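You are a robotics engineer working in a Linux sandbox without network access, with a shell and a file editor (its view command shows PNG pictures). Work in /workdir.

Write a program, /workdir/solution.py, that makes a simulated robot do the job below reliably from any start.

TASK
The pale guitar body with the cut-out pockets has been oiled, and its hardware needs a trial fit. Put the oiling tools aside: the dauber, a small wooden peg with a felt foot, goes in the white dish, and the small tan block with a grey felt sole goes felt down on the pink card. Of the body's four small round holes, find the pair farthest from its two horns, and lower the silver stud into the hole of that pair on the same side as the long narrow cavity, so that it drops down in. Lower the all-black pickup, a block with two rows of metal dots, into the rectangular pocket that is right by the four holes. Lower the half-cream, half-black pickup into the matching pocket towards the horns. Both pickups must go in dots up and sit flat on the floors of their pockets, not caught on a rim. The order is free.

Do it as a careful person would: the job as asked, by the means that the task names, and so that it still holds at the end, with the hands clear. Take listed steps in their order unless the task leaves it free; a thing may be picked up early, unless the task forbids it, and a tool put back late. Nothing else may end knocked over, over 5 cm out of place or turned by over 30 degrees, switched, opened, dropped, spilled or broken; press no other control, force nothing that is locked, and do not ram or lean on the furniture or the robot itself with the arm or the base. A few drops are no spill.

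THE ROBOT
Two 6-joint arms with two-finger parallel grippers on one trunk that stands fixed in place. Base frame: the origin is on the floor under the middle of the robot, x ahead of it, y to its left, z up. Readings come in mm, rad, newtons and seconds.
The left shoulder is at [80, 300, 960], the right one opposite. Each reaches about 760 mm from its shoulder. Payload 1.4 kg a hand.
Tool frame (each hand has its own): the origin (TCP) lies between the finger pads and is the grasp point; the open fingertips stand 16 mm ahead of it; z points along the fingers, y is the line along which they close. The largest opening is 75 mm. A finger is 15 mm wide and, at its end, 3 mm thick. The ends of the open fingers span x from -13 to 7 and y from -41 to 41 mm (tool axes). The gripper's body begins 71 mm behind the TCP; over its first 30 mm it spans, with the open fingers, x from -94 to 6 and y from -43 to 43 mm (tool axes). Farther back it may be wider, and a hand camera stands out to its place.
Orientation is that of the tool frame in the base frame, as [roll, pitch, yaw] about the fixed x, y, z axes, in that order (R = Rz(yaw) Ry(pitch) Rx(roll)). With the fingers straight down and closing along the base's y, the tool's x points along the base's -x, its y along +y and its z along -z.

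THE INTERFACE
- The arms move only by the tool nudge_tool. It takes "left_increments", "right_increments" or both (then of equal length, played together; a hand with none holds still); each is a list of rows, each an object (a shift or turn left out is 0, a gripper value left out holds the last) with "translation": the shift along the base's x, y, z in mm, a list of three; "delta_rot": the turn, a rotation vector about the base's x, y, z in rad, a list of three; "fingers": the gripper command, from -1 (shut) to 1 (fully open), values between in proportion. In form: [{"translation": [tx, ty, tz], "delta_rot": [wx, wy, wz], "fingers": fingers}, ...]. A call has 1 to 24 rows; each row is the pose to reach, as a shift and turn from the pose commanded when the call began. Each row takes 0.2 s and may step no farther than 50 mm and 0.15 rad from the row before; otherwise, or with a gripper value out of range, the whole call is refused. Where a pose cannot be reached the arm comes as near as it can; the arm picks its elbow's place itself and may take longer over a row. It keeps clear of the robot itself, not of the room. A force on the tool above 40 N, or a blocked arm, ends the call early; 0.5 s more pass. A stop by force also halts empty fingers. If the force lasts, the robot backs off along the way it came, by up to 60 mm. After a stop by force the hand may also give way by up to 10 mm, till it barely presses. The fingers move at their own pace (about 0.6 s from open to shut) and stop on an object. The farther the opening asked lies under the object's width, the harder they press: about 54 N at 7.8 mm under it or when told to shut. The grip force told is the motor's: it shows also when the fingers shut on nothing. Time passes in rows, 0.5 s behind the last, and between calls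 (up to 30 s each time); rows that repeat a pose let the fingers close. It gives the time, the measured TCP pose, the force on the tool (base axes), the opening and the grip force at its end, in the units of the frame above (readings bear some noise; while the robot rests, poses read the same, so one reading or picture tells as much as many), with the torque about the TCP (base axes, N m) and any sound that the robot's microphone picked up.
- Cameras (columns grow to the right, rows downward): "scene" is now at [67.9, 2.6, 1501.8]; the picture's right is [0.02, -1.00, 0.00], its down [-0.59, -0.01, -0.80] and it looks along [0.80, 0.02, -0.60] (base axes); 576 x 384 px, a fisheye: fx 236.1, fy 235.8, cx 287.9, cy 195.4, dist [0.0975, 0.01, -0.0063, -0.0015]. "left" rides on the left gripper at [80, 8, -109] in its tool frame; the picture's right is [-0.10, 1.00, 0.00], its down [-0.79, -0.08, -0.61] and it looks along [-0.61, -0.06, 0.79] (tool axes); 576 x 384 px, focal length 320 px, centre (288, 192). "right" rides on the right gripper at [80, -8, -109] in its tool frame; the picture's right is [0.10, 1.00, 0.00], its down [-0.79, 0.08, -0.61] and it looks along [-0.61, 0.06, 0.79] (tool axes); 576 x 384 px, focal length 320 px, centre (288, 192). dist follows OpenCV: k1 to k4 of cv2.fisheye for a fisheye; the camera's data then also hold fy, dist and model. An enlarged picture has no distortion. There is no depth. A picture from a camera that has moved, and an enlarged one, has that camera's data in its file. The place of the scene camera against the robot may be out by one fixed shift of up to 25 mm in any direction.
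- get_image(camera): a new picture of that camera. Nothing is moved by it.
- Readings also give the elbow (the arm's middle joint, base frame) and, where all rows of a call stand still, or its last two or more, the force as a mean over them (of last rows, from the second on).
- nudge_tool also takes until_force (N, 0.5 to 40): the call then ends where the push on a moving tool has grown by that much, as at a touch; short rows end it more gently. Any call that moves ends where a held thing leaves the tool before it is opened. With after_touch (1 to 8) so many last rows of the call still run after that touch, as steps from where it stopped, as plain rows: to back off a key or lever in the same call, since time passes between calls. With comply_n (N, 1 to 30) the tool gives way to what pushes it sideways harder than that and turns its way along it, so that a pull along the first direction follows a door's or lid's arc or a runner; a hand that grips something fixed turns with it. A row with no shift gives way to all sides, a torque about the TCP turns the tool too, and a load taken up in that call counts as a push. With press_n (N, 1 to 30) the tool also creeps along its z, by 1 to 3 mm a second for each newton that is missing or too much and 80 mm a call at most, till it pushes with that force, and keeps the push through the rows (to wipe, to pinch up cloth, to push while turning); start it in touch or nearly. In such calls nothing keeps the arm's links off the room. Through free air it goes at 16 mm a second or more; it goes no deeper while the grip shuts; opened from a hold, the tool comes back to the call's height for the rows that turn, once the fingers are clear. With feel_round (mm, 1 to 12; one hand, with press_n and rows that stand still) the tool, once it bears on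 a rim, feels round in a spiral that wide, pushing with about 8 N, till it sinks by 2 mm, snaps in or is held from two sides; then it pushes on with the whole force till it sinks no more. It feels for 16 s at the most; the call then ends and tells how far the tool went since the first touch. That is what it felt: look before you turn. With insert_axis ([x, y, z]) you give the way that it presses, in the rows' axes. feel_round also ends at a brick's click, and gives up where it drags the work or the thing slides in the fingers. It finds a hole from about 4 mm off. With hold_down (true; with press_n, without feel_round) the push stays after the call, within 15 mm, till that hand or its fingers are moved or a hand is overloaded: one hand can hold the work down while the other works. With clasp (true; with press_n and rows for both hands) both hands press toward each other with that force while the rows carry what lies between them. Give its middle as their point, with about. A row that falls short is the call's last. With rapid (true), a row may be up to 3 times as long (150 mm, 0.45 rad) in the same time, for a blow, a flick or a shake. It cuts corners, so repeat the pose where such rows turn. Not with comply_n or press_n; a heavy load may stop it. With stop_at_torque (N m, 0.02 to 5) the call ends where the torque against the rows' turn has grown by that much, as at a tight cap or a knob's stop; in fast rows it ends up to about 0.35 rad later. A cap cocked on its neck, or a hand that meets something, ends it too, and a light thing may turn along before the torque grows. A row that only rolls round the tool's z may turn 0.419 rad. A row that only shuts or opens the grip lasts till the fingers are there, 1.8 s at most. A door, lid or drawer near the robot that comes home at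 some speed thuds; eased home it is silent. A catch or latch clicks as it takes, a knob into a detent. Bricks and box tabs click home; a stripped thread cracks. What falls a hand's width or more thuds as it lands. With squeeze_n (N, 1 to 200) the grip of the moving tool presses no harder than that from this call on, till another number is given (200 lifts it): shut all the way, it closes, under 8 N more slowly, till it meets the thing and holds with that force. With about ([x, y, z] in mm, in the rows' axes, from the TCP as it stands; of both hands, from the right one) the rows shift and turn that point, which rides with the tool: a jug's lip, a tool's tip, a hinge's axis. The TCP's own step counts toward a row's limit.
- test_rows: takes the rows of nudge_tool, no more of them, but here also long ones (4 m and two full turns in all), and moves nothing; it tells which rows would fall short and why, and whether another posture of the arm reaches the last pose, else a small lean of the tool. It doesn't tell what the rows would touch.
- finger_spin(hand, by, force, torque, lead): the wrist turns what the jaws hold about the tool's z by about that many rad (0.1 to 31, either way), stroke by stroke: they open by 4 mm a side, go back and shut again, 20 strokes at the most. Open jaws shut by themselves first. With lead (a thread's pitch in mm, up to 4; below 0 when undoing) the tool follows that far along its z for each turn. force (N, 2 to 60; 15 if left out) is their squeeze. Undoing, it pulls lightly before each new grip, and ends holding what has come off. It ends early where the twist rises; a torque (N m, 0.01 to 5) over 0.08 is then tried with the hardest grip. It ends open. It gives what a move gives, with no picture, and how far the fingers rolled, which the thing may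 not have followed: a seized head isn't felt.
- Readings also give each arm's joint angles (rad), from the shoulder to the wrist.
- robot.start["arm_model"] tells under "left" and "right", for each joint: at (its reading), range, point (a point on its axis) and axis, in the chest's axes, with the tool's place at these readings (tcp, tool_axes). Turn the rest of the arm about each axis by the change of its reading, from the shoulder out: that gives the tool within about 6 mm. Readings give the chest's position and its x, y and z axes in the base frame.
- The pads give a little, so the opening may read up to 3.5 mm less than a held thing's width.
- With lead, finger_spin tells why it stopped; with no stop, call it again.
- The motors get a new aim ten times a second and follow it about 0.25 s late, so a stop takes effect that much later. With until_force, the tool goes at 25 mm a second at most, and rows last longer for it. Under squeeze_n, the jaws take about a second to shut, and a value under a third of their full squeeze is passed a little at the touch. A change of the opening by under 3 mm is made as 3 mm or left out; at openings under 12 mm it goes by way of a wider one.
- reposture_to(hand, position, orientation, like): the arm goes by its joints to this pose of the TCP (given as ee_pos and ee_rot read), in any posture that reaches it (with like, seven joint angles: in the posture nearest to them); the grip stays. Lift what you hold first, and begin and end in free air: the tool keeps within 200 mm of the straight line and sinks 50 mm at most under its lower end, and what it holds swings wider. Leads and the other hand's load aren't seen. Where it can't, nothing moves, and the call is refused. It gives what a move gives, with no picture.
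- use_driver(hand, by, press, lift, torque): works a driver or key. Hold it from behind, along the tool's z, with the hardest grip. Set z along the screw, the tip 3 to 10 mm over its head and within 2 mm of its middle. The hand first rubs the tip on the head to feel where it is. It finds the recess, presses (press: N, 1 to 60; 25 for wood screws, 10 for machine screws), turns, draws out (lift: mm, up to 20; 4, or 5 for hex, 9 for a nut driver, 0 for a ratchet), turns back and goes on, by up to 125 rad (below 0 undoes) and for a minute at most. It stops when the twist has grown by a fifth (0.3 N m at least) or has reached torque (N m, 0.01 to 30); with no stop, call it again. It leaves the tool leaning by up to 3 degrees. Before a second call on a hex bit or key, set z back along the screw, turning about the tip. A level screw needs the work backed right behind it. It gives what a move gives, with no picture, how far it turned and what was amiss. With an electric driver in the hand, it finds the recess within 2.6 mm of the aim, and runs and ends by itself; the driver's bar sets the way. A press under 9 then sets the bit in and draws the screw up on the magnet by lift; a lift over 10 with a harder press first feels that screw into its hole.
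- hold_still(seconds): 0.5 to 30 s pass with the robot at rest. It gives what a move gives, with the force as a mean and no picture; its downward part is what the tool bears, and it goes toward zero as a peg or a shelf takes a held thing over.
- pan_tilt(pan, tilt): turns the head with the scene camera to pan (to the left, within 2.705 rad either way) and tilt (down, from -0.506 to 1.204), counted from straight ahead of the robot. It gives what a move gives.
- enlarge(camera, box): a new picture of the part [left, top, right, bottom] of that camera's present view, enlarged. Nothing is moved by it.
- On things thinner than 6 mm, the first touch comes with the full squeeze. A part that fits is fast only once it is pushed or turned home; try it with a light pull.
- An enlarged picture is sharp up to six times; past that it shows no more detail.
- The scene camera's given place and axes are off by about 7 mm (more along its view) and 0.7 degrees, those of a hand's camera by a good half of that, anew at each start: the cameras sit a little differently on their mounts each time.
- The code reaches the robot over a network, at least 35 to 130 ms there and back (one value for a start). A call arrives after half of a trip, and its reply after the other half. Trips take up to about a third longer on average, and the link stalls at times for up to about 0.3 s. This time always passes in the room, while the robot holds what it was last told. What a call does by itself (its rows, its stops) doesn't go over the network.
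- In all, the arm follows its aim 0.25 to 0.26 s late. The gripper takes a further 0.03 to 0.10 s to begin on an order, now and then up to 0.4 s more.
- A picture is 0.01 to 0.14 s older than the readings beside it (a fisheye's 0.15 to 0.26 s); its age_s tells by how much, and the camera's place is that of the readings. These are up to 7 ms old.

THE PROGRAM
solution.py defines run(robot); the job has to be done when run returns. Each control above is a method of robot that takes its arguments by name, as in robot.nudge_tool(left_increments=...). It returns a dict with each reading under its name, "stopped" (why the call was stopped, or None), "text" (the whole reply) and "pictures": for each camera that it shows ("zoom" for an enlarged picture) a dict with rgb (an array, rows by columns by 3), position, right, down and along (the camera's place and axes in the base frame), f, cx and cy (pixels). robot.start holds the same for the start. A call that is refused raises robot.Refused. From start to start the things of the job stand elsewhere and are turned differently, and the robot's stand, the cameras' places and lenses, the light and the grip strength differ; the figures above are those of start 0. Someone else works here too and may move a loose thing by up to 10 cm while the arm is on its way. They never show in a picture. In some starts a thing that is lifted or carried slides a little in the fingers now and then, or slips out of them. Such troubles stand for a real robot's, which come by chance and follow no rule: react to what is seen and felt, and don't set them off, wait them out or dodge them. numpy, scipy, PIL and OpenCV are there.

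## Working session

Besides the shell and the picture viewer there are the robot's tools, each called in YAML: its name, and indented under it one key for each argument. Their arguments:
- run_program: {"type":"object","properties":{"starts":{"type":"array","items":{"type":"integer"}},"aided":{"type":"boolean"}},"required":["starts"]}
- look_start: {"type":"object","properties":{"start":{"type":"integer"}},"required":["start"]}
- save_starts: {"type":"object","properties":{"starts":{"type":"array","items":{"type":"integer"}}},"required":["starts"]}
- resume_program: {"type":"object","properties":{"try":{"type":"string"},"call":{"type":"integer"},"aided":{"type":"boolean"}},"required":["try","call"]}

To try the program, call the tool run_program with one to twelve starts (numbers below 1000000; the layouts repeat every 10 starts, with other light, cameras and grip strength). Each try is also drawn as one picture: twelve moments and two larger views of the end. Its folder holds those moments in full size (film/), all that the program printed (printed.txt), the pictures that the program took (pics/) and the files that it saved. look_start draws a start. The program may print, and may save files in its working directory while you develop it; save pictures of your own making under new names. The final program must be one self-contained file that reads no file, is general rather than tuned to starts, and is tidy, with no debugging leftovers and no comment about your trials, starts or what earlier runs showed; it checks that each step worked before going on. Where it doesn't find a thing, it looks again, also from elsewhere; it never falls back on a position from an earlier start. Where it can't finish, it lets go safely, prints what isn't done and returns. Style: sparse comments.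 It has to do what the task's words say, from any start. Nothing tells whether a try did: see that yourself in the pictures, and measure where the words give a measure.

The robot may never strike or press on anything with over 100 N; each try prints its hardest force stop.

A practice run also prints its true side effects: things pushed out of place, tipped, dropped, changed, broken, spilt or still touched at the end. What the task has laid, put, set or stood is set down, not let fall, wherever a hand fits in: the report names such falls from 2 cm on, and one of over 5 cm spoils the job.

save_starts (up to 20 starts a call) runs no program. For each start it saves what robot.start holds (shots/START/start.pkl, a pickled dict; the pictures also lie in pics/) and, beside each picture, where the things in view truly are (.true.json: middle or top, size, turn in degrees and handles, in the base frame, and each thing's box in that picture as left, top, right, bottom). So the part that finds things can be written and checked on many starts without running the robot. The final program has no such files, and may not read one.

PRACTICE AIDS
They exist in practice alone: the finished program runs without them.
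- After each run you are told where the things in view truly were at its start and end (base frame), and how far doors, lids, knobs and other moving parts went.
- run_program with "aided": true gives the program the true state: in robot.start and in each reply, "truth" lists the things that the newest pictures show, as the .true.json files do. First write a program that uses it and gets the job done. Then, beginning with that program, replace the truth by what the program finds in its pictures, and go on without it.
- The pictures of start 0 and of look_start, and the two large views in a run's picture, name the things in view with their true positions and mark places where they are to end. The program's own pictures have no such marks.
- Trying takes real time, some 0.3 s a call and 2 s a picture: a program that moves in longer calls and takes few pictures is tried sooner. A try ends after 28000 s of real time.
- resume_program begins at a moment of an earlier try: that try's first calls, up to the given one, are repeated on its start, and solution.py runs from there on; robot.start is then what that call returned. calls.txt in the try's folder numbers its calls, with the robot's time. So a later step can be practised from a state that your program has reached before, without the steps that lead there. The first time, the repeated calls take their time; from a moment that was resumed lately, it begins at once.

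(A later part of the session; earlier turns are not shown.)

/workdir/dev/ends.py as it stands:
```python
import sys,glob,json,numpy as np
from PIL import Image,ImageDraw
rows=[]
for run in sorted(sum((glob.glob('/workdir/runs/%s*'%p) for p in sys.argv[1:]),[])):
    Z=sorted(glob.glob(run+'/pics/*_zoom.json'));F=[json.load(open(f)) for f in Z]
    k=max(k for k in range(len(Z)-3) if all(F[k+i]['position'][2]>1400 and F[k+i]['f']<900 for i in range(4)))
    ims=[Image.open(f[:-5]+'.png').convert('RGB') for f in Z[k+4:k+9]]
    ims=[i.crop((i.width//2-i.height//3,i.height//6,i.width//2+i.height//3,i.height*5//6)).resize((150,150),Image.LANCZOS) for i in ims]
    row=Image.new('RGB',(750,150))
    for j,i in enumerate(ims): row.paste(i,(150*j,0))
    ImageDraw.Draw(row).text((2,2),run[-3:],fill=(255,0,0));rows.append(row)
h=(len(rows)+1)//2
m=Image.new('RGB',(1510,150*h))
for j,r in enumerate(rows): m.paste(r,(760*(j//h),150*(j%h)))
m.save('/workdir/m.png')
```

```bash
cd /workdir; python3 dev/ends.py 082; cmp solution.py runs/082_start170/solution.py && echo "solution.py is the build that ran"; grep -n "#" solution.py | grep -v -- "----" | cut -c1-170 | head -60; grep -n -e "open(" -e pickle -e truth -e "^import\|^from" solution.py
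```

```text
solution.py is the build that ran
244:NEAR = [8, 8, 6, 4, 4, 3, 2]  # reaches of the edge search in pixels, round by round
280:            # Neighbouring points share their errors, so many of them count no more than a few dozen.
352:BENCH, TOP, FLOOR = 900.0, 942.0, 924.0  # heights of the bench, the guitar's top and its pickup pockets' floors
356:# Edge of the guitar's top face in tenths of a millimetre; the horns point along -y, the long cavity lies at -x.
386:# Seen edges of one finger in the tool's frame, with y counted outward from its pad.
416:# Tints against the bench's colour (logarithms of green, red over green, blue over green) and their spreads.
507:PAD = np.array([-1.5, 0, 7.0])  # the middle of the pads' ends, where things are taken
534:    # Errors: the base's twist, joints two to five, droop with reach, the tool's twist, and a twist that holds nearby.
537:    BANDS = np.array([5, 10, 7, 6, 5, 4.5]) / 1000  # how far each joint trails its aim through friction and play
538:    PLAY = 0.0025  # the first joint's share of that which its reading does not show
539:    STIFFNESS = np.array([80, 80, 80, 10, 10, 10]) * 1000.0  # of the joints' drives, N mm per rad
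540:    FLEX = 0.45  # mm per N by which the readings sink under a push while the tool stands still
713:            if self.state["stopped"]:  # a stop takes the push off by itself
771:    CORNER, CELLS = np.array([320.0, -740.0]), (300, 740)  # the mapped area, 2 mm to the cell
913:            if thing.T is not None and thing.T[2, 3] > BENCH + 8:  # it rides on the guitar
1026:            for leans, count in (((0, 90, 180), 16), ((22, 45, 68, 112, 135, 158), 30)):  # flat, or else propped up
1063:                sunk = known and seat and np.linalg.norm((known[0] - seat[0])[:3, 3]) < 8  # its outline lies in shadow
1112:        if found.share < 0.7:  # the wrist may have settled otherwise than it reads
1174:        model = self.model(thing, arm.tool @ arm.hold, 0 if grazing else np.inf)  # a far edge then blurs into the near
1245:LOOKOUTS = (-130, 520, 45), (-260, 380, 0), (-230, 230, 0), (-200, 140, 30)  # from the guitar: x, y, degrees inward
1290:    if thing.propped:  # its highest corner may be all that stands out
1306:    near = bare & (np.linalg.norm(world.grid - arm.shoulder, axis=2) < 445)  # only there can the hand tilt backward
1333:            headfirst = outward[2] if thing.period else abs(outward[2])  # blocks rise best foot outward, pegs sideways
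1384:        if thing.period:  # broad enough to bridge the holes
1402:        T = pose([*points.mean(0)[:2], base], bearing(thing.T[:, 0]) * UP)  # as if it stood upright
1406:        yield 2 * cheapest(picks).cost + 4, cheapest(picks), np.zeros(3)  # the pinch alone turns it square to the hand
1407:        front = apply(world.guitar, GUITAR_EDGES[0])[:, 0].min()  # the bench is sure to reach that far
1425:        if self.started(thing):  # held by its head's rim, it goes all the way with the fingers clear of the wood
1431:            haste = 1 + 0.5 * self.turns[thing]  # or an easy way that gains nothing would be taken again and again
1501:        if not sight(5) and not thing.astray:  # seen edge-on, a tipped thing may match its model badly
1511:        least = grip.width if grip.width in widths else thinnest  # pinched askew, it may turn square
1559:        for offset in (0, -1.3, 1.3, 0, -2.6, 2.6):  # sight is least sure along its own line
1590:            for force in (11, 12, 13, 14):  # in doubt, push on: pulling it out of the hole swings it in the fingers
1628:            if stalls and height() < (3 if stalls == 1 else 14):  # it may have slid down in the fingers unseen
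1673:            if arm.gap < wide - 4:  # hemmed in, the fingers would drag what they press against
1792:            self.order.sort(key=lambda one: one is not thing)  # if it falls, it may lie in the way of the others
1795:            except Failed as why:  # there may be a way once the others are gone
2:import itertools
3:from collections import Counter, namedtuple
4:from functools import partial
6:import cv2
7:import numpy as np
8:from scipy.linalg import block_diag
9:from scipy.spatial.transform import Rotation
```

View /workdir/m.png

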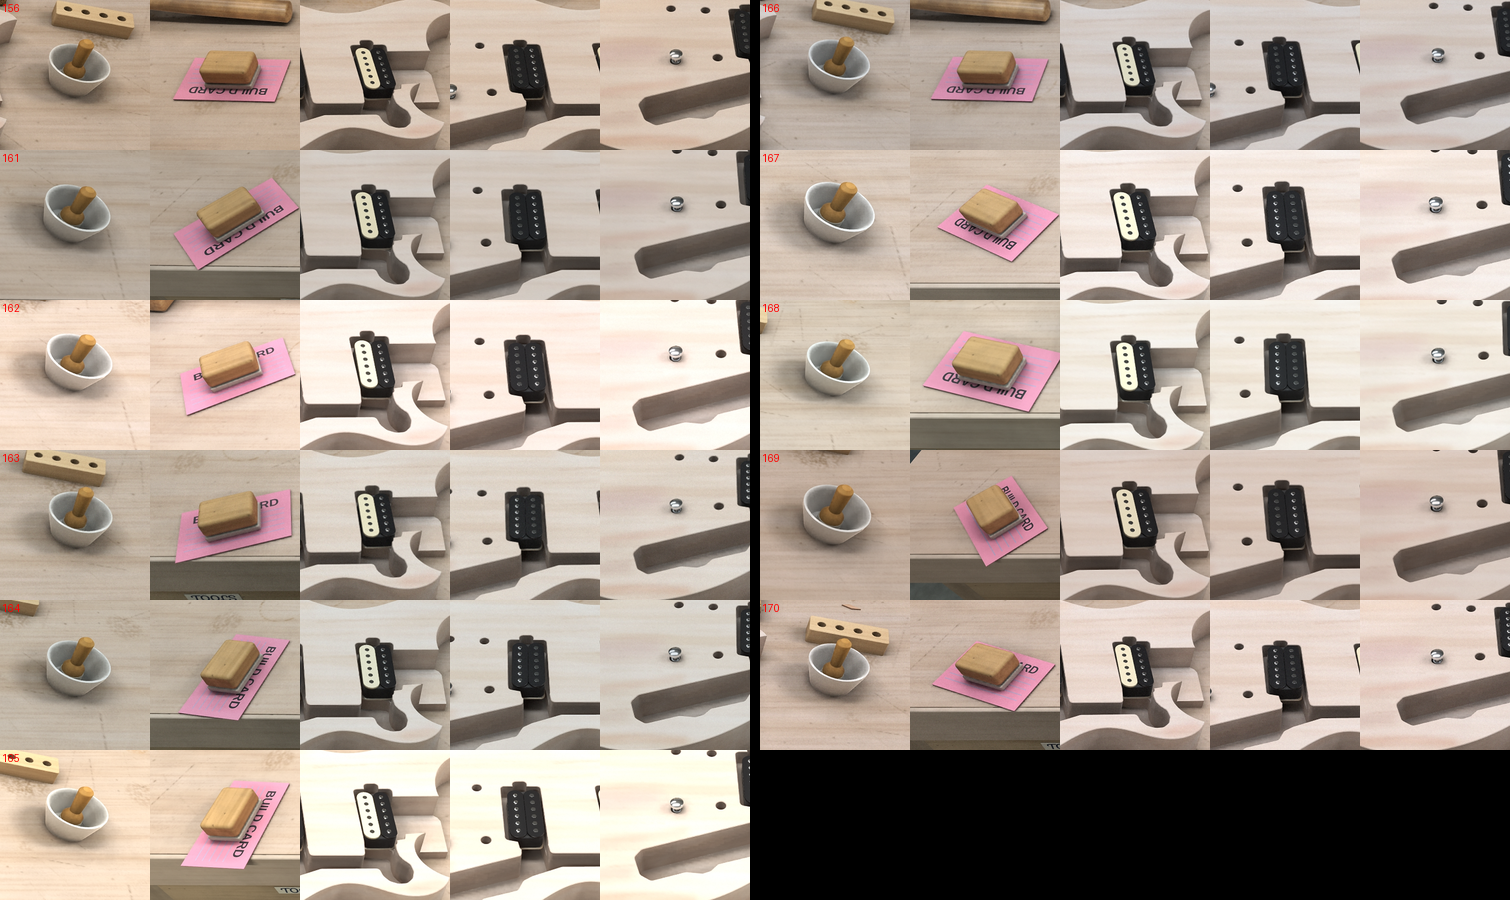

